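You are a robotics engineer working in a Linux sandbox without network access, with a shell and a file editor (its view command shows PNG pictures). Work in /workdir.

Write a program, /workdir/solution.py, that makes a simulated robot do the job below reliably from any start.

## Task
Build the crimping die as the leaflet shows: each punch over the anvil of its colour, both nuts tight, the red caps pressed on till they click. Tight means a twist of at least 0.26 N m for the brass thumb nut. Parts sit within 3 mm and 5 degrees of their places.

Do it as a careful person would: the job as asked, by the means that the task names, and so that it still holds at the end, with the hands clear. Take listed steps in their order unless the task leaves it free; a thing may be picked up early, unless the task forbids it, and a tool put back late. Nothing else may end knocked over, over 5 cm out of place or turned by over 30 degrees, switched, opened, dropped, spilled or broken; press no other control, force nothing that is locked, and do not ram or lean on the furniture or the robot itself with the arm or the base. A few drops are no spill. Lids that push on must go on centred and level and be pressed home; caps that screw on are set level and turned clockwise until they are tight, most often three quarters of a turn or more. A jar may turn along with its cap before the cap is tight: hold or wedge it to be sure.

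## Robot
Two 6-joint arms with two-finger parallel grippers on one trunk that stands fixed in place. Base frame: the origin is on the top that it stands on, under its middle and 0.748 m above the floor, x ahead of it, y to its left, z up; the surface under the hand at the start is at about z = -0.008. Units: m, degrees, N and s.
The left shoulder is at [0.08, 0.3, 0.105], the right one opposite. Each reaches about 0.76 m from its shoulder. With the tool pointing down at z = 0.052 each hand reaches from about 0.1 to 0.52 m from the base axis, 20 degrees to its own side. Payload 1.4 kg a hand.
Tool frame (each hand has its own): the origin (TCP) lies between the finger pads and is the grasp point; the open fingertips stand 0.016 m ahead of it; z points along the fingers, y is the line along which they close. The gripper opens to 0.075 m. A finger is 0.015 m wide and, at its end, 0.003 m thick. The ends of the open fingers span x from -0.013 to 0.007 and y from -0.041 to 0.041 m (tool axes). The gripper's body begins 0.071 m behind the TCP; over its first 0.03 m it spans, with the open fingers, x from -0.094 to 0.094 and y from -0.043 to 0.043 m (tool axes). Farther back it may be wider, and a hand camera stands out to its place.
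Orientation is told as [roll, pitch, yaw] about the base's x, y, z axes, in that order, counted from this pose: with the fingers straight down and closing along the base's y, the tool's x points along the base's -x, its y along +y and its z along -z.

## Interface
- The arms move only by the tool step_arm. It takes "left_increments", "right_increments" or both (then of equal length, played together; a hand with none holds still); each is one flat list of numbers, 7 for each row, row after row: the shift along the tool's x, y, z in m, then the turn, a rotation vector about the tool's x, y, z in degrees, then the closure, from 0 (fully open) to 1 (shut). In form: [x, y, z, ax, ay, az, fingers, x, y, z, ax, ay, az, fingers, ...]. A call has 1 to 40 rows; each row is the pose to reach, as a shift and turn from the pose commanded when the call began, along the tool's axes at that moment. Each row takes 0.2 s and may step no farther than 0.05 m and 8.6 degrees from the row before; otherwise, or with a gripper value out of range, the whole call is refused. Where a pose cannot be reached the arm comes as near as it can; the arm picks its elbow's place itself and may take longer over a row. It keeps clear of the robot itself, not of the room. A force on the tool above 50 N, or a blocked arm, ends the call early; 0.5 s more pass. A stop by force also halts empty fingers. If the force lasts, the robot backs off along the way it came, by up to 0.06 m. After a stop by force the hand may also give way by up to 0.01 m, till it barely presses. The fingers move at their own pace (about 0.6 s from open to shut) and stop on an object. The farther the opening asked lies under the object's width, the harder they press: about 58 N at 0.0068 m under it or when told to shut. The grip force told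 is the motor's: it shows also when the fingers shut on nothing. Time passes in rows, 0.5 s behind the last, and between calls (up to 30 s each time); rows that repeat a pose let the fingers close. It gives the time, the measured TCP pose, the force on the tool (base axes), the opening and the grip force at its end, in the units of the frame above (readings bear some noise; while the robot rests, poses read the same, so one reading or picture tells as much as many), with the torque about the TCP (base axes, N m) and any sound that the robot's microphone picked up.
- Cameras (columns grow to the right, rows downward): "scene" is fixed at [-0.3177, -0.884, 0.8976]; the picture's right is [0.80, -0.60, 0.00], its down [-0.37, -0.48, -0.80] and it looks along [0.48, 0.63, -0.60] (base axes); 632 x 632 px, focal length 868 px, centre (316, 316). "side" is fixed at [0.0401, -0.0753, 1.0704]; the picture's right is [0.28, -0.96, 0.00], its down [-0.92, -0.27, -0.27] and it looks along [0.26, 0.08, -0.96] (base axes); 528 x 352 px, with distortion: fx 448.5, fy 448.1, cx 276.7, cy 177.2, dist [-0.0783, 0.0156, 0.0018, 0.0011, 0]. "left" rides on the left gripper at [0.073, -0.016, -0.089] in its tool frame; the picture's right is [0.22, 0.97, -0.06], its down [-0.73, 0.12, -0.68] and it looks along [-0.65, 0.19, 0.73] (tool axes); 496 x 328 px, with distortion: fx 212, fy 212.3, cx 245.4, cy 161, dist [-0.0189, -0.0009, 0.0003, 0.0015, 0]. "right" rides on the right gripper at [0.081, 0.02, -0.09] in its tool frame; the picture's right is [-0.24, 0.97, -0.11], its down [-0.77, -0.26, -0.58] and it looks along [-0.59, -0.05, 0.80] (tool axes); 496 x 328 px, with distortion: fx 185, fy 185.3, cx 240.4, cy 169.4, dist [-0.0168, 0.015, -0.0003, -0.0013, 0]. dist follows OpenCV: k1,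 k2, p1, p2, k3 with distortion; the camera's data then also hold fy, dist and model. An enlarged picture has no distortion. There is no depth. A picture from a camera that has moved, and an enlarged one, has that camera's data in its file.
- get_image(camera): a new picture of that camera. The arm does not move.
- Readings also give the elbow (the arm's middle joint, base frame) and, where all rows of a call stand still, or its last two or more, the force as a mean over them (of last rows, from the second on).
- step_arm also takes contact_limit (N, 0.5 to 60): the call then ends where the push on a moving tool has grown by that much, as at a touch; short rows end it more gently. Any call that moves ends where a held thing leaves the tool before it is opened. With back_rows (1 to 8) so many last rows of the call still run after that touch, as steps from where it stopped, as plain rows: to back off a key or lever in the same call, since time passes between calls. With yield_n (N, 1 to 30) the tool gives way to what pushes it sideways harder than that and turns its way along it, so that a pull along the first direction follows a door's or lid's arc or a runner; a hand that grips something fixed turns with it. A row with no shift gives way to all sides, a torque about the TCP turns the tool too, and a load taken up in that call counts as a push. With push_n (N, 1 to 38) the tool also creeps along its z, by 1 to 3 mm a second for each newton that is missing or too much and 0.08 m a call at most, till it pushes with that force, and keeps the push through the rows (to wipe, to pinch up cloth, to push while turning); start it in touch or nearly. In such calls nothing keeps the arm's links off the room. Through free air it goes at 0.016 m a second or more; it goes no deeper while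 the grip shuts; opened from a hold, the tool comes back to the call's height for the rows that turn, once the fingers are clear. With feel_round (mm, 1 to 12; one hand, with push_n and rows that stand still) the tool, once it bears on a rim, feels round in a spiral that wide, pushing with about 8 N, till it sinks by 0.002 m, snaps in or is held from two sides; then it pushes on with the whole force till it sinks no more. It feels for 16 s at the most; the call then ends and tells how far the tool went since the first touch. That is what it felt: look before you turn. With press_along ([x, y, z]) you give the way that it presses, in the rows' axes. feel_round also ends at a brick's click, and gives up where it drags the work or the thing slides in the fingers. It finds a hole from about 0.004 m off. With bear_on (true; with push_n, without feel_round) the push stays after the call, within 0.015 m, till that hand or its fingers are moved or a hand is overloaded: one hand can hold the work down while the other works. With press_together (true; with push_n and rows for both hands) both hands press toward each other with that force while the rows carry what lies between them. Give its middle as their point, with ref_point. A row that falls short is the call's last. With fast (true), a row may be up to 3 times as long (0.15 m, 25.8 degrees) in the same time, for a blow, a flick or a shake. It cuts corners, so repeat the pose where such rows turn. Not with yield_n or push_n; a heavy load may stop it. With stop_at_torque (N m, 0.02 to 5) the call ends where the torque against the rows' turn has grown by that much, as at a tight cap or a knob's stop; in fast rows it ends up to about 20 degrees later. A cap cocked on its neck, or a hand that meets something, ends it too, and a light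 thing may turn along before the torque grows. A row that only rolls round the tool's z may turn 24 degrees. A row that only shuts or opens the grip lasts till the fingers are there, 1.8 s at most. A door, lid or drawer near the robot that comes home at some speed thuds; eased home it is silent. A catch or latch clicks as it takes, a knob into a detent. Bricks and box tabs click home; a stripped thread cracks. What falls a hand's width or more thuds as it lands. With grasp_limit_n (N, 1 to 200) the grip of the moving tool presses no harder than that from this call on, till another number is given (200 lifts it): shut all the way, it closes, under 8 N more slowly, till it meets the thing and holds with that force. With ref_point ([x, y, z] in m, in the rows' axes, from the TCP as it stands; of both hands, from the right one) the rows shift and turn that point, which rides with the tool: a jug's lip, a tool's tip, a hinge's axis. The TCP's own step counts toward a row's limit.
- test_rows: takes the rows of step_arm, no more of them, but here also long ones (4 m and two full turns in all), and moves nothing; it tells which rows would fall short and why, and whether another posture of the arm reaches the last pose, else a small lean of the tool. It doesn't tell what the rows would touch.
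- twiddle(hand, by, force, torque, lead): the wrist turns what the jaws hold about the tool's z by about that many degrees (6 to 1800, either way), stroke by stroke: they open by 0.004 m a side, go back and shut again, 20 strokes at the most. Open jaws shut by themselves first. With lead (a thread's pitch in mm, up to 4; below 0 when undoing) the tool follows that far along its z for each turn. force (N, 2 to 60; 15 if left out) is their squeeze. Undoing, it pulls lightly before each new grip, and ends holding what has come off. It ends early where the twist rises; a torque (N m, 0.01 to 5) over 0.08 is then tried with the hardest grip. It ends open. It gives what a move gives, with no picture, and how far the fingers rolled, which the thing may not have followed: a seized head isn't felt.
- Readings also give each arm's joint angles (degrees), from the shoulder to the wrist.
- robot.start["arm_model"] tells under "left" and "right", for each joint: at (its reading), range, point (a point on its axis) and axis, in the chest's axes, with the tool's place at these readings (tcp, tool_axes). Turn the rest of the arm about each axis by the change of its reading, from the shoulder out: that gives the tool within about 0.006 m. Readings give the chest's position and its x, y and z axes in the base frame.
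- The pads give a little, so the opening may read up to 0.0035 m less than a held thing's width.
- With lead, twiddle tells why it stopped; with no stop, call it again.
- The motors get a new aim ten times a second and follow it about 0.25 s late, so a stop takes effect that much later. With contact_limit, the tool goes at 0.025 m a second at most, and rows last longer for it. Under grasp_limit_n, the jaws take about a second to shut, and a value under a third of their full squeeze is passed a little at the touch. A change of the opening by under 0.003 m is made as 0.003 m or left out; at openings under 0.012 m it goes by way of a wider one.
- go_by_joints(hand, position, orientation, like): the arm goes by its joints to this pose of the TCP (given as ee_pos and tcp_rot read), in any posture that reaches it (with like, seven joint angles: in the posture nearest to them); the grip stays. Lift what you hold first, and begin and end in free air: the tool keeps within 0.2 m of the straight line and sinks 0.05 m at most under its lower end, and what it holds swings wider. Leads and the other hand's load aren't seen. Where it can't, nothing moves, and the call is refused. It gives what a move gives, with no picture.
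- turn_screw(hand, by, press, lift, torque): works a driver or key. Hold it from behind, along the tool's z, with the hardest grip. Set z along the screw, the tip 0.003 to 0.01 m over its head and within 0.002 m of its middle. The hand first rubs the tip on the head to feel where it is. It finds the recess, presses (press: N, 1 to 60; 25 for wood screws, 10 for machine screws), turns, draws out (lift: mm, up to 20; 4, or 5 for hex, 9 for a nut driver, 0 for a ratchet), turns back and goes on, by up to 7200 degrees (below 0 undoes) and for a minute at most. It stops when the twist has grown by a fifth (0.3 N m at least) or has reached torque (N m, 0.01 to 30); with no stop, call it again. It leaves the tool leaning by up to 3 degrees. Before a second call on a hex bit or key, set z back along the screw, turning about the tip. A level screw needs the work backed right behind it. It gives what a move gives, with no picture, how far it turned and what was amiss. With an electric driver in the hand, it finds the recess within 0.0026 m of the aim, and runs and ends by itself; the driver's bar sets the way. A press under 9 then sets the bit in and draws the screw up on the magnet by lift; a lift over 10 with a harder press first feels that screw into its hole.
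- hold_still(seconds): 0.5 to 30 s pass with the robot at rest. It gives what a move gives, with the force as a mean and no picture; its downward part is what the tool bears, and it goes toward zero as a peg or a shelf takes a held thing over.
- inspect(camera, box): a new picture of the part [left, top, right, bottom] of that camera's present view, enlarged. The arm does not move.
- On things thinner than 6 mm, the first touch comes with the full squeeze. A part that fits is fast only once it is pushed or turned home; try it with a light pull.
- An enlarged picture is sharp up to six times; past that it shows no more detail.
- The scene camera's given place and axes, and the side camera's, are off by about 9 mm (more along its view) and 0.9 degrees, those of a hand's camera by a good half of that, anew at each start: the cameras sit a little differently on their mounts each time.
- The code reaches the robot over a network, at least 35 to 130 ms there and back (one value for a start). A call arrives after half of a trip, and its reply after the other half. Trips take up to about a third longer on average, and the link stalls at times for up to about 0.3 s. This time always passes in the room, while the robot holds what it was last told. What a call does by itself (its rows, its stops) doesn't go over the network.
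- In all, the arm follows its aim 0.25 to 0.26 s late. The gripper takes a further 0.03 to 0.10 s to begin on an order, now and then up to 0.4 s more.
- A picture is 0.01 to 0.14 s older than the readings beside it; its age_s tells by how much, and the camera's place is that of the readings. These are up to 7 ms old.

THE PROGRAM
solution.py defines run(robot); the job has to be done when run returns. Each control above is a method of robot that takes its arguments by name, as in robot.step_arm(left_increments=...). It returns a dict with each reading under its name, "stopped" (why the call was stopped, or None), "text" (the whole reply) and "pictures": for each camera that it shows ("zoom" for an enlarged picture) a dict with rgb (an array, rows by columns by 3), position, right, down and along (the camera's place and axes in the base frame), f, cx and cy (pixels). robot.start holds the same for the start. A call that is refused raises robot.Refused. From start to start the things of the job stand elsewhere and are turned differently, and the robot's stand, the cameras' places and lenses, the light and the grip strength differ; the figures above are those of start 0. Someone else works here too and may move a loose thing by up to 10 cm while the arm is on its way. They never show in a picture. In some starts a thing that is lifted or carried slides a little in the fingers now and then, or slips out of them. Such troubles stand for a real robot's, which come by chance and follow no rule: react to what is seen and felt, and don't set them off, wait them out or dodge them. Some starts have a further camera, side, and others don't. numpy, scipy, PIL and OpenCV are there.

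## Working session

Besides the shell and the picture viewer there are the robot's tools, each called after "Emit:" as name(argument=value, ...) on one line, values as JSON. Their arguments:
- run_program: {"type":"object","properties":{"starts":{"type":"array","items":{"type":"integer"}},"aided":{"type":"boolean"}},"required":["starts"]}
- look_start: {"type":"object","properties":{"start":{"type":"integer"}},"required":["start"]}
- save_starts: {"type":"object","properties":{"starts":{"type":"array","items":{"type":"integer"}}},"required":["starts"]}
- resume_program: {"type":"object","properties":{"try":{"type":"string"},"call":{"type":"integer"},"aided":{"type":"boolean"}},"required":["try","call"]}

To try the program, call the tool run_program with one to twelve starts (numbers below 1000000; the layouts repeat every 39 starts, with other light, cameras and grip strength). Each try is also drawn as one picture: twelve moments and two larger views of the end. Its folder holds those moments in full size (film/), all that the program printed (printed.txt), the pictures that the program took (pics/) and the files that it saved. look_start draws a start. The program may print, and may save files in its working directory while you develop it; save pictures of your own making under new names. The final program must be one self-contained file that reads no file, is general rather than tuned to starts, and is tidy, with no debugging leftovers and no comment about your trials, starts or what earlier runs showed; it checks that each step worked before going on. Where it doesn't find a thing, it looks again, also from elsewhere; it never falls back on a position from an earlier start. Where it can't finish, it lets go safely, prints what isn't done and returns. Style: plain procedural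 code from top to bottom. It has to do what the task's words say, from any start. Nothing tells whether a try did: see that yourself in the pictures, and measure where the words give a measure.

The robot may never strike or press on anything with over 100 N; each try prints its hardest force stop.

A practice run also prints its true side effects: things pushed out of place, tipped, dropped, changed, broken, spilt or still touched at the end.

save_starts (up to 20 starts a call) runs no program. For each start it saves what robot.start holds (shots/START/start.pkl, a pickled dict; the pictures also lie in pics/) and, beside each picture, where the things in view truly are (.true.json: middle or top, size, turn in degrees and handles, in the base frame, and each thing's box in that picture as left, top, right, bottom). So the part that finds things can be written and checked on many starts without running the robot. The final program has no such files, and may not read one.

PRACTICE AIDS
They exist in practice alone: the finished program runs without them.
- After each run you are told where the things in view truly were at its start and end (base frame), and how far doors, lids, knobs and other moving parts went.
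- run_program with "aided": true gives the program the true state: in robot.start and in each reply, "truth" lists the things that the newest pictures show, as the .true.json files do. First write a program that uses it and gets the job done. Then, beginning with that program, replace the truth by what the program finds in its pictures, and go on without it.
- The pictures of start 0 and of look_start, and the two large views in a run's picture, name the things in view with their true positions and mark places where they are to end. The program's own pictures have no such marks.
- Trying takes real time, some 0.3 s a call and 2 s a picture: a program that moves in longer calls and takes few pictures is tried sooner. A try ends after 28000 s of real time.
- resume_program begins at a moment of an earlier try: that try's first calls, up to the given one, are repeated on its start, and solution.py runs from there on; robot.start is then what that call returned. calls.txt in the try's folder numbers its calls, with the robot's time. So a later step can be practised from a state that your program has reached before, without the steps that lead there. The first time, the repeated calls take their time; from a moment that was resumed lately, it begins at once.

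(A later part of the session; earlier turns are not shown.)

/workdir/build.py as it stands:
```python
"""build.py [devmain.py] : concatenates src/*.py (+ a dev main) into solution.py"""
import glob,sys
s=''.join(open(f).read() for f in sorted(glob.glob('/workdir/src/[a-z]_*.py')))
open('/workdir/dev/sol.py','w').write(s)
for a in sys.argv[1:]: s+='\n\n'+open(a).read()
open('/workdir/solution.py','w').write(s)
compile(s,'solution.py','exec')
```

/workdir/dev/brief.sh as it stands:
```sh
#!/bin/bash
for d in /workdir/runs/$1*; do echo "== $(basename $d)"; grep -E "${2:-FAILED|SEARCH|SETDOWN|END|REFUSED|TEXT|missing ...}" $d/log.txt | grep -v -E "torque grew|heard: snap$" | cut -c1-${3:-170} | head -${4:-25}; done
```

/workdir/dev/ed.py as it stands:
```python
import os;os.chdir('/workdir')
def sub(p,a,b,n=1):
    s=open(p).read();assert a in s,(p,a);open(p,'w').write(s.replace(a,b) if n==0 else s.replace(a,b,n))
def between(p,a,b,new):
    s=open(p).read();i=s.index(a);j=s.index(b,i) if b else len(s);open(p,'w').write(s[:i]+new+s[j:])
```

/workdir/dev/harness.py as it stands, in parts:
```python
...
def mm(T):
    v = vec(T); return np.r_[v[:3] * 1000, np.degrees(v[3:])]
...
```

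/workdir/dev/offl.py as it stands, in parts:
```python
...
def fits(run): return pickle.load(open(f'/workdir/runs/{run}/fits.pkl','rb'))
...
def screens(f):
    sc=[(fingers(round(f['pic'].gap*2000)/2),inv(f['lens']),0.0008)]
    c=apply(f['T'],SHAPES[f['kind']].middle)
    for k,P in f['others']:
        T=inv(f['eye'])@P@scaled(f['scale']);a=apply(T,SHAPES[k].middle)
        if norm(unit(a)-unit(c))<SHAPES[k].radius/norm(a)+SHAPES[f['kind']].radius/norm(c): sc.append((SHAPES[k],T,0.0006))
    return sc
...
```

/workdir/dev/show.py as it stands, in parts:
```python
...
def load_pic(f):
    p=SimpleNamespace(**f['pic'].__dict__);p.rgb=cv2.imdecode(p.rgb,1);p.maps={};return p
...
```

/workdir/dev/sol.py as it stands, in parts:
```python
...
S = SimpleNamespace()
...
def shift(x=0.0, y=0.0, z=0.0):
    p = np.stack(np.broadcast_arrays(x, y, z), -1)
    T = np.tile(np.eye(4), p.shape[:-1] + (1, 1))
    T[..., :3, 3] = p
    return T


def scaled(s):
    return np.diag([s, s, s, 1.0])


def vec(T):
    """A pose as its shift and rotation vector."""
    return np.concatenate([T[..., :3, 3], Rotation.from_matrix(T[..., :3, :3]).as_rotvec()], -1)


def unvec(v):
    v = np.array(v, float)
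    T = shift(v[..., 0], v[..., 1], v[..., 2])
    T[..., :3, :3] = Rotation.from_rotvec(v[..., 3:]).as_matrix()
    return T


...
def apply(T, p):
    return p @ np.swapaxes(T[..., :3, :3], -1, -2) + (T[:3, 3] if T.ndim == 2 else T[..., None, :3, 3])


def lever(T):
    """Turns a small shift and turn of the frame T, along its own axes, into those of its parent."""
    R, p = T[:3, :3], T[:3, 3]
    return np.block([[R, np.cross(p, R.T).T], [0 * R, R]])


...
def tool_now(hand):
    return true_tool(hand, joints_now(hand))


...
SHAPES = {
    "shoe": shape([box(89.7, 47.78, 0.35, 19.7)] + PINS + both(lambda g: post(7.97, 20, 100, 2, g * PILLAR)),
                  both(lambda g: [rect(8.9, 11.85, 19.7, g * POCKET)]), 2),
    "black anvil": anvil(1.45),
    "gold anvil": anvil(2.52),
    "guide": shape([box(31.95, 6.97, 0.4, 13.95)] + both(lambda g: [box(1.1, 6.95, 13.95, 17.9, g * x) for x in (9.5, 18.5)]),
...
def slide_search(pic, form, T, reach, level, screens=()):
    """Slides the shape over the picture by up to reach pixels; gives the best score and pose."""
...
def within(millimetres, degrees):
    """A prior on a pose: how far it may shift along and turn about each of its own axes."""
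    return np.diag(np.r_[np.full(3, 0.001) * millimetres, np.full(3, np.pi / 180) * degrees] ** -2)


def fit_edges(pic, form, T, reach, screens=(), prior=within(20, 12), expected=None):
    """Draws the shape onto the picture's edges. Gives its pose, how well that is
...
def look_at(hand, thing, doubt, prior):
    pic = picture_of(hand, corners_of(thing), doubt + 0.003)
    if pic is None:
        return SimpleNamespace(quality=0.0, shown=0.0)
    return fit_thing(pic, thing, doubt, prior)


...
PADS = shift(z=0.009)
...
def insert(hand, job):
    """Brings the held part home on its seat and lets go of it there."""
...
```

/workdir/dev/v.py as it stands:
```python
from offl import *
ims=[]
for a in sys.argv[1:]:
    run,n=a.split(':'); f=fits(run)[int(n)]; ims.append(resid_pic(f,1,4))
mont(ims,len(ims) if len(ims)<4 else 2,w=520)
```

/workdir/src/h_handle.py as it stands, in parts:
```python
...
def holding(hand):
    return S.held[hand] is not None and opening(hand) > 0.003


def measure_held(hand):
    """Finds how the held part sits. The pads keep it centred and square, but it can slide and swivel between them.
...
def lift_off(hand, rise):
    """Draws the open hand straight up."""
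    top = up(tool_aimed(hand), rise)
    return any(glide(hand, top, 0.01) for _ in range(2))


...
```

Emit:
run_program(starts=[40,41,42,43,46,48,50,64])

```text
start 40: the program ran to its end; ended at 1143 s after 892 calls; force stops 0; side effects: none; picture: runs/054_start40/film.png
truly, at the start (base frame, m): die shoe middle [0.149, 0.11, 0.04], turned 175.0 degrees; black anvil middle [0.384, 0.182, 0.008], turned -22.0 degrees; black punch middle [0.298, -0.089, 0.012], turned 85.0 degrees; gold anvil middle [0.38, 0.32, 0.008], turned 135.0 degrees; gold punch middle [0.468, -0.019, 0.012], turned -158.0 degrees; white terminal guide middle [0.153, 0.463, 0.001], turned 13.0 degrees; stop collar middle [0.041, -0.102, 0.001], turned -3.0 degrees; green die spring middle [0.274, 0.356, 0.009], turned -45.0 degrees; stop collar middle [0.337, 0.093, 0.001], turned 33.0 degrees; green die spring middle [0.468, 0.36, 0.009], turned -30.0 degrees; blue punch plate middle [0.233, -0.064, 0.013], turned 99.0 degrees; clamp bridge middle [0.216, -0.266, 0.006], turned 143.0 degrees; brass thumb nut middle [0.405, 0.294, 0.001], turned -59.0 degrees; red pillar cap middle [0.466, -0.139, 0.0], turned 119.0 degrees; brass thumb nut middle [0.373, 0.022, 0.001], turned -16.0 degrees; red pillar cap middle [0.445, -0.295, 0.0], turned -8.0 degrees
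truly, at the end (base frame, m): die shoe middle [0.149, 0.11, 0.04], turned 175.0 degrees; black anvil middle [0.162, 0.109, 0.019], turned 175.0 degrees; black punch middle [0.163, 0.109, 0.067], turned 174.0 degrees; gold anvil middle [0.135, 0.111, 0.019], turned 175.0 degrees; gold punch middle [0.135, 0.111, 0.067], turned 174.0 degrees; white terminal guide middle [0.152, 0.143, 0.02], turned -5.0 degrees; stop collar middle [0.084, 0.116, 0.02], turned -79.0 degrees; green die spring middle [0.213, 0.105, 0.045], turned -106.0 degrees; stop collar middle [0.213, 0.105, 0.02], turned 41.0 degrees; green die spring middle [0.084, 0.116, 0.045], turned -52.0 degrees; blue punch plate middle [0.149, 0.11, 0.081], turned 174.0 degrees; clamp bridge middle [0.148, 0.11, 0.09], turned -6.0 degrees; brass thumb nut middle [0.183, 0.107, 0.102], turned -18.0 degrees; red pillar cap middle [0.085, 0.116, 0.087], turned -97.0 degrees; brass thumb nut middle [0.115, 0.114, 0.102], turned 94.0 degrees; red pillar cap middle [0.213, 0.104, 0.087], turned 10.0 degrees
The die is built.

start 41: the program ran to its end; ended at 1121 s after 896 calls; force stops 0; side effects: none; picture: runs/054_start41/film.png
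truly, at the start (base frame, m): die shoe middle [0.3, 0.069, 0.045], turned -89.0 degrees; black anvil middle [0.382, 0.086, 0.013], turned -54.0 degrees; black punch middle [0.39, 0.171, 0.017], turned -66.0 degrees; gold anvil middle [0.308, 0.31, 0.013], turned -63.0 degrees; gold punch middle [0.303, -0.183, 0.017], turned 114.0 degrees; white terminal guide middle [0.429, 0.146, 0.006], turned 92.0 degrees; stop collar middle [0.22, 0.101, 0.006], turned -74.0 degrees; green die spring middle [0.507, 0.45, 0.014], turned 77.0 degrees; stop collar middle [0.152, 0.328, 0.006], turned -122.0 degrees; green die spring middle [0.228, 0.235, 0.014], turned -170.0 degrees; blue punch plate middle [0.473, 0.329, 0.018], turned 112.0 degrees; clamp bridge middle [0.114, 0.067, 0.011], turned -63.0 degrees; brass thumb nut middle [0.245, -0.135, 0.006], turned 170.0 degrees; red pillar cap middle [0.336, 0.393, 0.004], turned 5.0 degrees; brass thumb nut middle [0.207, -0.245, 0.006], turned 75.0 degrees; red pillar cap middle [0.131, -0.114, 0.004], turned 29.0 degrees
truly, at the end (base frame, m): die shoe middle [0.301, 0.069, 0.045], turned -89.0 degrees; black anvil middle [0.3, 0.083, 0.024], turned -89.0 degrees; black punch middle [0.301, 0.083, 0.072], turned -90.0 degrees; gold anvil middle [0.301, 0.056, 0.024], turned -89.0 degrees; gold punch middle [0.301, 0.056, 0.072], turned 90.0 degrees; white terminal guide middle [0.268, 0.069, 0.025], turned 91.0 degrees; stop collar middle [0.3, 0.134, 0.025], turned -33.0 degrees; green die spring middle [0.302, 0.004, 0.05], turned 14.0 degrees; stop collar middle [0.302, 0.005, 0.025], turned -127.0 degrees; green die spring middle [0.299, 0.134, 0.05], turned 155.0 degrees; blue punch plate middle [0.3, 0.069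, 0.086], turned 90.0 degrees; clamp bridge middle [0.301, 0.07, 0.094], turned -90.0 degrees; brass thumb nut middle [0.3, 0.103, 0.107], turned -136.0 degrees; red pillar cap middle [0.3, 0.134, 0.092], turned 64.0 degrees; brass thumb nut middle [0.301, 0.035, 0.107], turned 16.0 degrees; red pillar cap middle [0.301, 0.005, 0.092], turned 13.0 degrees
The die is built.

start 42: the program ran to its end; ended at 1319 s after 1084 calls; force stops 0; side effects: none; picture: runs/054_start42/film.png
truly, at the start (base frame, m): die shoe middle [0.224, -0.073, 0.045], turned -148.0 degrees; black anvil middle [0.317, 0.291, 0.013], turned 56.0 degrees; black punch middle [0.405, 0.014, 0.017], turned -73.0 degrees; gold anvil middle [0.353, 0.074, 0.013], turned 50.0 degrees; gold punch middle [0.273, -0.271, 0.017], turned -174.0 degrees; white terminal guide middle [0.258, 0.423, 0.006], turned -139.0 degrees; stop collar middle [0.302, 0.192, 0.006], turned 169.0 degrees; green die spring middle [0.308, 0.062, 0.014], turned -85.0 degrees; stop collar middle [0.371, 0.297, 0.006], turned 172.0 degrees; green die spring middle [0.475, 0.408, 0.014], turned -33.0 degrees; blue punch plate middle [0.463, 0.09, 0.018], turned 89.0 degrees; clamp bridge middle [0.432, -0.396, 0.011], turned 119.0 degrees; brass thumb nut middle [0.24, 0.076, 0.006], turned -109.0 degrees; red pillar cap middle [0.524, -0.288, 0.005], turned -72.0 degrees; brass thumb nut middle [0.168, 0.113, 0.006], turned -14.0 degrees; red pillar cap middle [0.151, -0.248, 0.005], turned 141.0 degrees
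truly, at the end (base frame, m): die shoe middle [0.224, -0.073, 0.045], turned -148.0 degrees; black anvil middle [0.236, -0.067, 0.024], turned 32.0 degrees; black punch middle [0.235, -0.066, 0.071], turned 31.0 degrees; gold anvil middle [0.213, -0.079, 0.024], turned 32.0 degrees; gold punch middle [0.213, -0.08, 0.071], turned -149.0 degrees; white terminal guide middle [0.208, -0.046, 0.025], turned 32.0 degrees; stop collar middle [0.278, -0.04, 0.025], turned 153.0 degrees; green die spring middle [0.278, -0.04, 0.049], turned -130.0 degrees; stop collar middle [0.17, -0.107, 0.025], turned -164.0 degrees; green die spring middle [0.17, -0.106, 0.049], turned -137.0 degrees; blue punch plate middle [0.224, -0.073, 0.084], turned 31.0 degrees; clamp bridge middle [0.224, -0.072, 0.093], turned -149.0 degrees; brass thumb nut middle [0.196, -0.09, 0.105], turned 122.0 degrees; red pillar cap middle [0.278, -0.04, 0.09], turned -32.0 degrees; brass thumb nut middle [0.253, -0.056, 0.105], turned 166.0 degrees; red pillar cap middle [0.17, -0.106, 0.09], turned -7.0 degrees
The die is built.

start 43: the program ran to its end; ended at 1172 s after 919 calls; force stops 0; side effects: none; picture: runs/054_start43/film.png
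truly, at the start (base frame, m): die shoe middle [0.223, 0.025, 0.042], turned -76.0 degrees; black anvil middle [0.162, 0.413, 0.007], turned 60.0 degrees; black punch middle [0.289, -0.187, 0.011], turned -80.0 degrees; gold anvil middle [0.138, -0.063, 0.007], turned -11.0 degrees; gold punch middle [0.323, -0.058, 0.011], turned 40.0 degrees; white terminal guide middle [0.047, -0.153, 0.0], turned 175.0 degrees; stop collar middle [0.111, 0.047, 0.0], turned -165.0 degrees; green die spring middle [0.195, 0.207, 0.008], turned -156.0 degrees; stop collar middle [0.216, -0.337, 0.0], turned -72.0 degrees; green die spring middle [0.351, 0.184, 0.008], turned -45.0 degrees; blue punch plate middle [0.377, 0.009, 0.012], turned -81.0 degrees; clamp bridge middle [0.386, 0.413, 0.005], turned 165.0 degrees; brass thumb nut middle [0.36, -0.292, 0.0], turned -20.0 degrees; red pillar cap middle [0.078, 0.098, -0.002], turned 32.0 degrees; brass thumb nut middle [0.186, -0.183, 0.0], turned 19.0 degrees; red pillar cap middle [0.295, 0.314, -0.002], turned 177.0 degrees
truly, at the end (base frame, m): die shoe middle [0.223, 0.025, 0.042], turned -76.0 degrees; black anvil middle [0.22, 0.039, 0.019], turned 104.0 degrees; gold anvil middle [0.227, 0.011, 0.019], turned -75.0 degrees; white terminal guide middle [0.189, 0.017, 0.02], turned -76.0 degrees; stop collar middle [0.206, 0.093, 0.02], turned -63.0 degrees; green die spring middle [0.24, -0.044, 0.047], turned 128.0 degrees; stop collar middle [0.24, -0.043, 0.02], turned -89.0 degrees; green die spring middle [0.206, 0.093, 0.047], turned -73.0 degrees; blue punch plate middle [0.223, 0.025, 0.086], turned -76.0 degrees; clamp bridge middle [0.223, 0.024, 0.095], turned 104.0 degrees; brass thumb nut middle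 [0.232, -0.011, 0.109], turned 51.0 degrees; red pillar cap middle [0.24, -0.043, 0.092], turned 29.0 degrees; red pillar cap middle [0.206, 0.093, 0.092], turned 92.0 degrees; wooden punch block middle [0.387, -0.169, 0.01], turned -80.0 degrees
The die is built.

start 46: the program ran to its end; ended at 1196 s after 919 calls; force stops 0; side effects: none; picture: runs/054_start46/film.png
truly, at the start (base frame, m): die shoe middle [0.307, 0.175, 0.041], turned 82.0 degrees; black anvil middle [0.11, 0.065, 0.008], turned 161.0 degrees; black punch middle [0.325, 0.006, 0.013], turned 39.0 degrees; gold anvil middle [0.287, 0.429, 0.008], turned -2.0 degrees; gold punch middle [0.301, -0.071, 0.013], turned -70.0 degrees; white terminal guide middle [0.223, 0.417, 0.002], turned -151.0 degrees; stop collar middle [0.189, 0.121, 0.002], turned 137.0 degrees; green die spring middle [0.203, 0.617, 0.009], turned -148.0 degrees; stop collar middle [0.485, 0.483, 0.002], turned 128.0 degrees; green die spring middle [0.417, 0.342, 0.009], turned -53.0 degrees; blue punch plate middle [0.436, 0.234, 0.013], turned -96.0 degrees; clamp bridge middle [0.117, -0.168, 0.007], turned 174.0 degrees; brass thumb nut middle [0.239, -0.013, 0.002], turned 19.0 degrees; red pillar cap middle [0.416, -0.113, 0.0], turned 153.0 degrees; brass thumb nut middle [0.201, -0.245, 0.002], turned -47.0 degrees; red pillar cap middle [0.144, 0.514, 0.0], turned -90.0 degrees
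truly, at the end (base frame, m): die shoe middle [0.307, 0.175, 0.041], turned 82.0 degrees; black anvil middle [0.305, 0.162, 0.02], turned -98.0 degrees; black punch middle [0.306, 0.162, 0.068], turned -99.0 degrees; gold anvil middle [0.309, 0.189, 0.02], turned -98.0 degrees; gold punch middle [0.309, 0.188, 0.068], turned -99.0 degrees; white terminal guide middle [0.34, 0.171, 0.021], turned 82.0 degrees; stop collar middle [0.298, 0.111, 0.021], turned 147.0 degrees; green die spring middle [0.298, 0.111, 0.046], turned 102.0 degrees; stop collar middle [0.316, 0.24, 0.021], turned 96.0 degrees; green die spring middle [0.317, 0.24, 0.046], turned -48.0 degrees; blue punch plate middle [0.308, 0.175, 0.082], turned -99.0 degrees; clamp bridge middle [0.307, 0.176, 0.09], turned -99.0 degrees; brass thumb nut middle [0.302, 0.141, 0.103], turned -90.0 degrees; red pillar cap middle [0.317, 0.239, 0.087], turned 34.0 degrees; brass thumb nut middle [0.313, 0.209, 0.103], turned -135.0 degrees; red pillar cap middle [0.298, 0.111, 0.087], turned 103.0 degrees
The die is built.

start 48: the program ran to its end; ended at 1151 s after 869 calls; force stops 0; side effects: none; picture: runs/054_start48/film.png
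truly, at the start (base frame, m): die shoe middle [0.375, -0.257, 0.048], turned -91.0 degrees; black anvil middle [0.182, -0.246, 0.014], turned 113.0 degrees; black punch middle [0.466, -0.371, 0.018], turned 179.0 degrees; gold anvil middle [0.386, -0.049, 0.014], turned -85.0 degrees; gold punch middle [0.28, -0.409, 0.018], turned -156.0 degrees; white terminal guide middle [0.268, -0.262, 0.007], turned 141.0 degrees; stop collar middle [0.208, -0.185, 0.007], turned 59.0 degrees; green die spring middle [0.444, 0.158, 0.015], turned -77.0 degrees; stop collar middle [0.27, -0.364, 0.007], turned 99.0 degrees; green die spring middle [0.267, 0.115, 0.015], turned -155.0 degrees; blue punch plate middle [0.475, -0.207, 0.019], turned 97.0 degrees; clamp bridge middle [0.156, -0.436, 0.012], turned 22.0 degrees; brass thumb nut middle [0.338, 0.004, 0.007], turned -158.0 degrees; red pillar cap middle [0.44, -0.06, 0.005], turned -30.0 degrees; brass thumb nut middle [0.327, -0.426, 0.007], turned -7.0 degrees; red pillar cap middle [0.2, -0.347, 0.005], turned -137.0 degrees
truly, at the end (base frame, m): die shoe middle [0.375, -0.257, 0.048], turned -91.0 degrees; black anvil middle [0.376, -0.243, 0.026], turned 89.0 degrees; black punch middle [0.376, -0.243, 0.076], turned -91.0 degrees; gold anvil middle [0.375, -0.271, 0.026], turned -91.0 degrees; gold punch middle [0.375, -0.272, 0.076], turned -92.0 degrees; white terminal guide middle [0.341, -0.256, 0.027], turned -91.0 degrees; stop collar middle [0.377, -0.188, 0.027], turned 123.0 degrees; green die spring middle [0.374, -0.326, 0.053], turned -139.0 degrees; stop collar middle [0.374, -0.325, 0.027], turned 115.0 degrees; green die spring middle [0.377, -0.188, 0.053], turned 131.0 degrees; blue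 punch plate middle [0.375, -0.257, 0.091], turned 88.0 degrees; clamp bridge middle [0.376, -0.257, 0.1], turned 89.0 degrees; brass thumb nut middle [0.376, -0.221, 0.113], turned 128.0 degrees; red pillar cap middle [0.373, -0.325, 0.097], turned -133.0 degrees; brass thumb nut middle [0.374, -0.293, 0.113], turned -121.0 degrees; red pillar cap middle [0.377, -0.189, 0.097], turned -17.0 degrees
The die is built.

start 50: the program ran to its end; ended at 1147 s after 871 calls; force stops 0; side effects: none; picture: runs/054_start50/film.png
truly, at the start (base frame, m): die shoe middle [0.395, -0.051, 0.04], turned 178.0 degrees; black anvil middle [0.268, 0.06, 0.008], turned 105.0 degrees; black punch middle [0.485, -0.237, 0.012], turned -129.0 degrees; gold anvil middle [0.16, 0.205, 0.008], turned -29.0 degrees; gold punch middle [0.268, -0.193, 0.012], turned 89.0 degrees; white terminal guide middle [0.262, -0.143, 0.001], turned 133.0 degrees; stop collar middle [0.353, -0.411, 0.001], turned -23.0 degrees; green die spring middle [0.322, 0.038, 0.009], turned 126.0 degrees; stop collar middle [0.192, -0.393, 0.001], turned -156.0 degrees; green die spring middle [0.201, -0.009, 0.009], turned 100.0 degrees; blue punch plate middle [0.147, -0.179, 0.012], turned -109.0 degrees; clamp bridge middle [0.523, -0.422, 0.006], turned 12.0 degrees; brass thumb nut middle [0.244, 0.232, 0.001], turned -60.0 degrees; red pillar cap middle [0.398, 0.12, -0.001], turned -17.0 degrees; brass thumb nut middle [0.387, -0.333, 0.001], turned 163.0 degrees; red pillar cap middle [0.383, -0.261, -0.001], turned 113.0 degrees
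truly, at the end (base frame, m): die shoe middle [0.395, -0.051, 0.04], turned 178.0 degrees; black anvil middle [0.409, -0.052, 0.019], turned 178.0 degrees; black punch middle [0.408, -0.051, 0.067], turned 177.0 degrees; gold anvil middle [0.382, -0.05, 0.019], turned -3.0 degrees; white terminal guide middle [0.396, -0.019, 0.02], turned 178.0 degrees; stop collar middle [0.46, -0.054, 0.02], turned 21.0 degrees; green die spring middle [0.33, -0.048, 0.045], turned 128.0 degrees; stop collar middle [0.33, -0.049, 0.02], turned -38.0 degrees; green die spring middle [0.459, -0.053, 0.045], turned 60.0 degrees; blue punch plate middle [0.395, -0.051, 0.081], turned -3.0 degrees; clamp bridge middle [0.395, -0.051, 0.089], turned -2.0 degrees; brass thumb nut middle [0.361, -0.05, 0.101], turned -85.0 degrees; red pillar cap middle [0.331, -0.049, 0.086], turned -156.0 degrees; brass thumb nut middle [0.429, -0.053, 0.101], turned -57.0 degrees; red pillar cap middle [0.459, -0.054, 0.086], turned 99.0 degrees; wooden punch block middle [0.494, -0.309, 0.011], turned -24.0 degrees
The die is built.

start 64: the program ran to its end; ended at 1197 s after 922 calls; force stops 0; side effects: none; picture: runs/054_start64/film.png
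truly, at the start (base frame, m): die shoe middle [0.322, -0.1, 0.045], turned -90.0 degrees; black anvil middle [0.277, 0.066, 0.01], turned -27.0 degrees; black punch middle [0.438, -0.37, 0.015], turned 28.0 degrees; gold anvil middle [0.115, -0.022, 0.01], turned -91.0 degrees; gold punch middle [0.373, -0.276, 0.015], turned 50.0 degrees; white terminal guide middle [0.276, 0.126, 0.003], turned 160.0 degrees; stop collar middle [0.25, -0.305, 0.003], turned -140.0 degrees; green die spring middle [0.347, 0.285, 0.011], turned 7.0 degrees; stop collar middle [0.175, -0.102, 0.003], turned -127.0 degrees; green die spring middle [0.229, 0.335, 0.011], turned -144.0 degrees; blue punch plate middle [0.438, -0.014, 0.016], turned 89.0 degrees; clamp bridge middle [0.218, -0.479, 0.008], turned -33.0 degrees; brass thumb nut middle [0.219, -0.196, 0.003], turned 150.0 degrees; red pillar cap middle [0.213, 0.009, 0.001], turned 162.0 degrees; brass thumb nut middle [0.338, -0.387, 0.003], turned 156.0 degrees; red pillar cap middle [0.369, 0.21, 0.001], turned -94.0 degrees
truly, at the end (base frame, m): die shoe middle [0.322, -0.1, 0.045], turned -90.0 degrees; black anvil middle [0.322, -0.086, 0.023], turned -90.0 degrees; black punch middle [0.323, -0.086, 0.074], turned 89.0 degrees; gold anvil middle [0.322, -0.114, 0.023], turned -90.0 degrees; gold punch middle [0.322, -0.114, 0.074], turned 89.0 degrees; white terminal guide middle [0.287, -0.1, 0.024], turned 90.0 degrees; stop collar middle [0.322, -0.169, 0.024], turned -33.0 degrees; green die spring middle [0.322, -0.03, 0.05], turned -32.0 degrees; green die spring middle [0.323, -0.169, 0.05], turned -100.0 degrees; blue punch plate middle [0.322, -0.1, 0.089], turned 89.0 degrees; clamp bridge middle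 [0.323, -0.1, 0.098], turned 89.0 degrees; brass thumb nut middle [0.322, -0.137, 0.111], turned 98.0 degrees; red pillar cap middle [0.322, -0.031, 0.095], turned 166.0 degrees; brass thumb nut middle [0.323, -0.064, 0.111], turned 167.0 degrees; red pillar cap middle [0.322, -0.169, 0.095], turned 180.0 degrees; wooden punch block middle [0.469, -0.271, 0.013], turned -108.0 degrees
The die is built.
```

```bash
cd /workdir; dev/brief.sh 054 "FAILED [^fa]|SEARCH|SETDOWN|END|REFUSED|TEXT step_arm [^s]|left the|thud" 110 16
```

```text
== 054_start40
325   FAILED take
326 SEARCH collar(340,95,-121)
892 END 15 1806 56 1143
== 054_start41
896 END 15 1890 53 1121
== 054_start42
253   TEXT step_arm stopped in row 6 (left hand): the held thing left the tool; the commanded pose is now the 
254   FAILED take
257 SEARCH black anvil(305,290,-123)
282   FAILED take
284 SEARCH black anvil(329,306,-159 tilt 89)
318 SETDOWN
332 SEARCH black anvil(359,149,-90 tilt 89)
365 SETDOWN
379 SEARCH black anvil(300,130,-179 tilt 11)
593   FAILED measure_held
598   FAILED measure_held
603   FAILED measure_held
608   FAILED measure_held
613   FAILED measure_held
613   FAILED hover
613   FAILED insert
== 054_start43
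307   TEXT step_arm right hand out of reach, approached as far as the arm can: row 1 (row 1: the arm would mee
308   FAILED take
310 SEARCH guide(51,-151,175)
707   FAILED take
708 SEARCH nut(366,-289,-87)
919 END 15 1550 57 1172
== 054_start46
525   TEXT step_arm left hand out of reach, approached as far as the arm can: row 4 (row 4: the arm would meet
525 REFUSED go_by_joints it found no way there; nothing moved
525   FAILED take
527 SEARCH bridge(115,-167,-5)
565 SETDOWN
918 END 15 1876 54 1196
== 054_start48
869 END 15 1839 53 1151
== 054_start50
871 END 15 2032 65 1147
== 054_start64
922 END 15 1895 56 1197
```

```bash
cd /workdir; cp -r src /workdir/dev/src_054; L() { awk -v a=$2 -v b=$3 '$1>=a && $1<=b' runs/054_start$1/log.txt | sed -E 's/ +/ /g' | cut -c1-130; }; L 42 276 400 | grep -E "JOB|anvil" | grep -v FOUND; L 42 572 660 | grep -v "shoe q" | head -32
```

```text
278 JOB black anvil(329,306,-160 tilt 89) left cost 2.2 width 20.5 lean 0 [ 4. 15. 112. 52. -0. 14.]
280 fit#3 black anvil q 0.75 shown 1.00 [ 1.78 0.07 -0.41 0.15 -0.2 0.26]
282 fit#4 black anvil q 0.08 shown 1.00 [ 0.3 1.28 2.96 -0.39 -0.02 0.03]
284 SEARCH black anvil(329,306,-159 tilt 89)
307 JOB black anvil(339,367,-164 tilt 89) left cost 1.2 width 20.5 lean 0 [ 14. 19. 107. 53. -0. -0.]
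309 fit#5 black anvil q 0.72 shown 1.00 [ 2.01 0.67 -0.26 -0.41 -0.3 0.21]
311 fit#6 black anvil q 0.75 shown 1.00 [ 2.26 -0.26 0.18 0.13 -0.28 0.48]
317 fit#7 black anvil held q 0.66 shown 0.77 [ 0.88 -0.09 -0.18 -0.42 -0.29 -0.05]
327 fit#8 black anvil held q 0.80 shown 0.77 [ 0.17 0.03 -0.08 0.07 -1.41 0.07]
332 SEARCH black anvil(359,149,-90 tilt 89)
354 JOB black anvil(360,150,-89 tilt 89) left cost 5.1 width 20.5 lean 38 [ -2. 20. 123. 35. -39. 90.]
356 fit#9 black anvil q 0.80 shown 1.00 [-0.01 -0.09 0.78 -0.05 0.24 -0.02]
358 fit#10 black anvil q 0.77 shown 1.00 [ 0.03 -0.1 -0.38 -0.31 0.39 -0.6 ]
364 fit#11 black anvil held q 0.82 shown 0.68 [ 0.08 -0.08 0.13 -0.14 0.45 -0.33]
374 fit#12 black anvil held q 0.90 shown 0.68 [-0.01 -0.02 0.04 0.1 0.52 0.06]
379 SEARCH black anvil(300,130,-179 tilt 11)
572 fit#66 spring q 0.87 shown 0.75 [ 0.01 -0.68 0.47 -0.16 0.32 1.14]
572 CHECKPOINT before spring
572 JOB spring(467,407,101) left cost 1.3 width 25.1 lean 14 [14. 34. 83. 49. -1. -5.]
575 fit#67 spring q 0.89 shown 1.00 [ 0.67 -1. 3.7 -0.09 0.17 -0.16]
577 fit#68 spring q 0.91 shown 0.94 [-0.66 0.13 3.59 -0.41 0.25 0.74]
583 fit#69 spring held q 0.91 shown 0.76 [ 0.02 -0.34 -0.14 -0.72 -0.08 -0.02]
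584 width 0.0232 59.7
587 fit#71 spring held q 0.31 shown 0.80 [ 0.15 -0.9 -3.75 -0.1 -0.23 -0.02]
588 fit#72 spring held q 0.44 shown 0.89 [ 0.2 -4.54 -10.92 -8.32 -0.28 0. ]
589 fit#73 spring held q 0.32 shown 0.78 [ 0.04 -0.52 -1.46 1.19 0.08 -0.01]
590 at [ 2.19 0.68 72.7 ] lag 3.0 [-0.2, 2.9, -0.1] 0.0232
591 fit#74 spring held q 0.34 shown 0.84 [ 0.12 -3.13 -1.62 -2.92 -0.29 0.02]
592 fit#75 spring held q 0.44 shown 0.95 [ 0.29 -7.18 -4.61 -4.8 -0.25 0.04]
593 fit#76 spring held q 0.23 shown 0.83 [ 0.17 -1.96 -1.48 -1.12 -0.18 0. ]
593 FAILED measure_held
596 fit#78 spring held q 0.32 shown 0.81 [ 0.18 -1.41 -3.42 -3.93 0.05 -0. ]
597 fit#79 spring held q 0.43 shown 0.95 [ 0.3 -7.14 -4.7 -4.88 -0.3 0.04]
598 fit#80 spring held q 0.23 shown 0.82 [ 0.16 -1.67 -1.51 -0.83 -0.15 0.01]
598 FAILED measure_held
601 fit#82 spring held q 0.28 shown 0.81 [ 0.16 -1.92 -2.76 -3.45 0. 0.02]
602 fit#83 spring held q 0.44 shown 0.95 [ 0.29 -7.14 -4.68 -4.86 -0.25 0.04]
603 fit#84 spring held q 0.25 shown 0.81 [ 0.17 -1.66 -1.54 -0.82 -0.05 0.02]
603 FAILED measure_held
606 fit#86 spring held q 0.30 shown 0.81 [ 0.15 -2.29 -2.3 -3.06 -0.01 0.03]
607 fit#87 spring held q 0.43 shown 0.95 [ 0.29 -7.18 -4.68 -4.97 -0.29 0.03]
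608 fit#88 spring held q 0.23 shown 0.82 [ 0.19 -1.75 -1.57 -1.07 -0.22 0.02]
608 FAILED measure_held
611 fit#90 spring held q 0.30 shown 0.81 [ 0.19 -1.51 -3.28 -3.81 -0.12 -0.01]
612 fit#91 spring held q 0.45 shown 0.94 [ 0.28 -6.93 -4.81 -4.82 -0.27 0.04]
613 fit#92 spring held q 0.27 shown 0.82 [ 0.16 -1.81 -1.61 -1.16 -0.03 0.02]
613 FAILED measure_held
613 FAILED hover
```

```bash
cd /workdir/dev; python3 v.py 054_start42:69 054_start42:72; cd ..;  awk '$1>=613 && $1<=680' runs/054_start42/log.txt | sed -E 's/ +/ /g' | cut -c1-130 | grep -v "shoe q" | head -16
```

```text
613 fit#92 spring held q 0.27 shown 0.82 [ 0.16 -1.81 -1.61 -1.16 -0.03 0.02]
613 FAILED measure_held
613 FAILED hover
613 FAILED insert
613 SETDOWN
622 fit#93 spring held q 0.34 shown 0.83 [ 0.07 -2.94 -1.94 -3.33 -0.08 0.03]
623 fit#94 spring held q 0.48 shown 0.95 [ 0.32 -7.24 -4.63 -4.96 -0.52 0.04]
624 fit#95 spring held q 0.28 shown 0.84 [ 0.07 -2.62 -1.71 -2.51 -0.16 0.02]
624 FAILED measure_held
630 SEARCH spring(119,-9,-165)
653 FOUND ['spring(119,-9,78) 0.63'] missing []
654 JOB spring(119,-9,78) right cost 0.8 width 25.1 lean 0 [ 79. 18. 105. 52. 1. -1.]
656 fit#96 spring q 0.89 shown 1.00 [ 0.47 -0.81 0.44 0.14 0.01 -0.73]
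658 fit#97 spring q 0.86 shown 1.00 [-0.01 0.01 0.5 0.03 -0.14 -0.33]
664 fit#98 spring held q 0.76 shown 0.68 [ 0.29 0.55 -1.02 -0.68 -0.13 -0.01]
665 width 0.0232 60.0
```

View /workdir/pics/a.png

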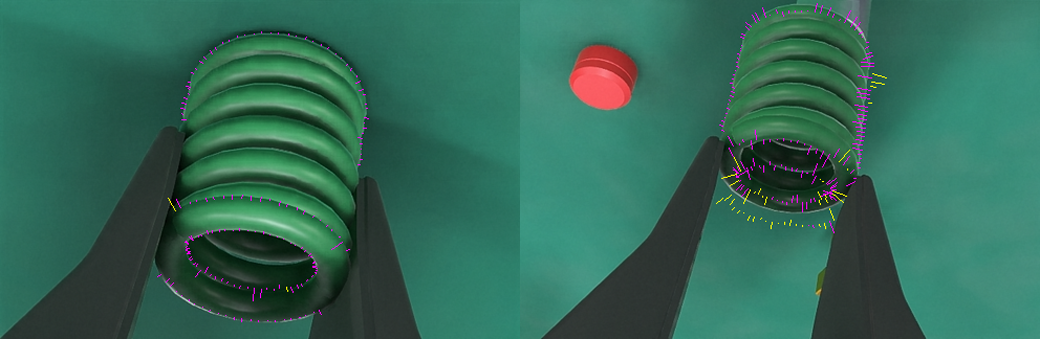

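```bash
cd /workdir; python3 - <<'E'
import sys; sys.path.insert(0,'dev')
from ed import *
between('src/h_handle.py','def measure_held(','def lift_off(','''def measure_held(hand):
    """Finds how the held part sits. The pads keep it centred and square, but it can slide and swivel between them.
    A slight swivel is hard to see, so it is not carried over from one look to the next. A cap's edges may be faint."""
    pads, faint = S.grip[hand].tool @ PADS, 0.28 if S.held[hand].kind == "cap" else 0.45
    slip = vec(inv(PADS) @ S.in_hand[hand] @ pads)
    believed = PADS @ unvec(slip * [1, 0, 1, 0, abs(slip[4]) > np.radians(5), 0]) @ inv(pads)
    arm = lever(inv(PADS) @ believed)
    for sunk, doubt, slide, swivel, enough in ((0, 0.003, 1.5, 2, 0.55), (0, 0.01, 6, 12, 0.55),
                                               (0.013, 0.008, 6, 12, 0.5), (0, 0.002, 0.5, 1, faint)):
        S.in_hand[hand] = shift(z=sunk) @ believed
        fit = look_at(hand, S.held[hand], doubt, arm.T @ within([slide, 0.2, slide], [0.5, swivel, 0.5]) @ arm)
        if fit.quality > enough and holding(hand):
            S.in_hand[hand] = inv(tool_now(hand)) @ fit.pose
            return True
    return False


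''')
E
python3 build.py dev/harness.py; cat > dev/sl.py <<'E'
from offl import *
for d in sorted(sum([glob.glob(f'/workdir/runs/{a}*') for a in sys.argv[1:]],[])):
    run=d.split('/')[-1];F=fits(run)
    for i,f in enumerate(F):
        if f['held'] and F[i-1]['held'] and F[i-1]['q']<.55 and f['call']==F[i-1]['call']+1 and not (F[i-2]['held'] and F[i-2]['q']<.55) and not (F[i-3]['held'] and F[i-3]['q']<.55):
            p=load_pic(f);form=SHAPES[f['kind']];sc=screens(f);tool=f['eye']@inv(f['lens']);bel=inv(tool)@f['before'];arm=lever(inv(PADS)@bel);out=[]
            for sunk,doubt in ((0,.01),(.013,.008)):
                E=inv(f['lens'])@shift(z=sunk)@bel@scaled(f['scale']);pm=p.f/norm(apply(E,form.middle))
                T=slide_search(p,form,E,doubt*pm,int(np.clip(np.log2(pm*.0008),0,3)),sc)[1]
                r=fit_edges(p,form,T,4+.0008*pm,sc,arm.T@within([6,.2,6],[.5,12,.5])@arm,E)
                out.append('q %.2f %s'%(r.quality,mm(inv(PADS)@f['lens']@r.T@scaled(1/f['scale'])@inv(bel)@PADS)[[0,2,4]].round(1)))
            print(run,i,f['kind'],'%.2f'%F[i-1]['q'],*out)
E
cd dev; python3 sl.py 033 039 041 053 054
```

```text
033_start10 123 nut 0.29 q 0.84 [0.9 7.5 3. ] q 0.84 [0.8 7.6 3. ]
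053_start4 131 cap 0.47 q 0.51 [-0.2 -1.   0.3] q 0.51 [-0.3 -0.9  0.3]
053_start55 61 spring 0.54 q 0.74 [ 1.  -1.8 -1.8] q 0.47 [-3.6  4.3 -1.5]
054_start42 72 spring 0.31 q 0.44 [ 4.  10.6  8.3] q 0.92 [ 3.1 16.4  1.4]
054_start48 57 spring 0.47 q 0.52 [-0.3 -0.1 -1.6] q 0.40 [-5.4  6.9 -0.9]
054_start50 57 spring 0.48 q 0.64 [-0.4  1.2  1.7] q 0.65 [-4.3  4.  -5.7]
```

```bash
cd /workdir; python3 - <<'E'
import sys; sys.path.insert(0,'dev')
from ed import *
sub('src/h_handle.py','(0, 0.01, 6, 12, 0.55),','(0, 0.01, 6, 12, 0.5),')
sub('src/h_handle.py','(0.013, 0.008, 6, 12, 0.5),','(0.013, 0.008, 6, 12, 0.6),')
E
python3 build.py dev/harness.py; grep -n -A2 "for sunk" solution.py
```

```text
1508:    for sunk, doubt, slide, swivel, enough in ((0, 0.003, 1.5, 2, 0.55), (0, 0.01, 6, 12, 0.5),
1509-                                               (0.013, 0.008, 6, 12, 0.6), (0, 0.002, 0.5, 1, faint)):
1510-        S.in_hand[hand] = shift(z=sunk) @ believed
```

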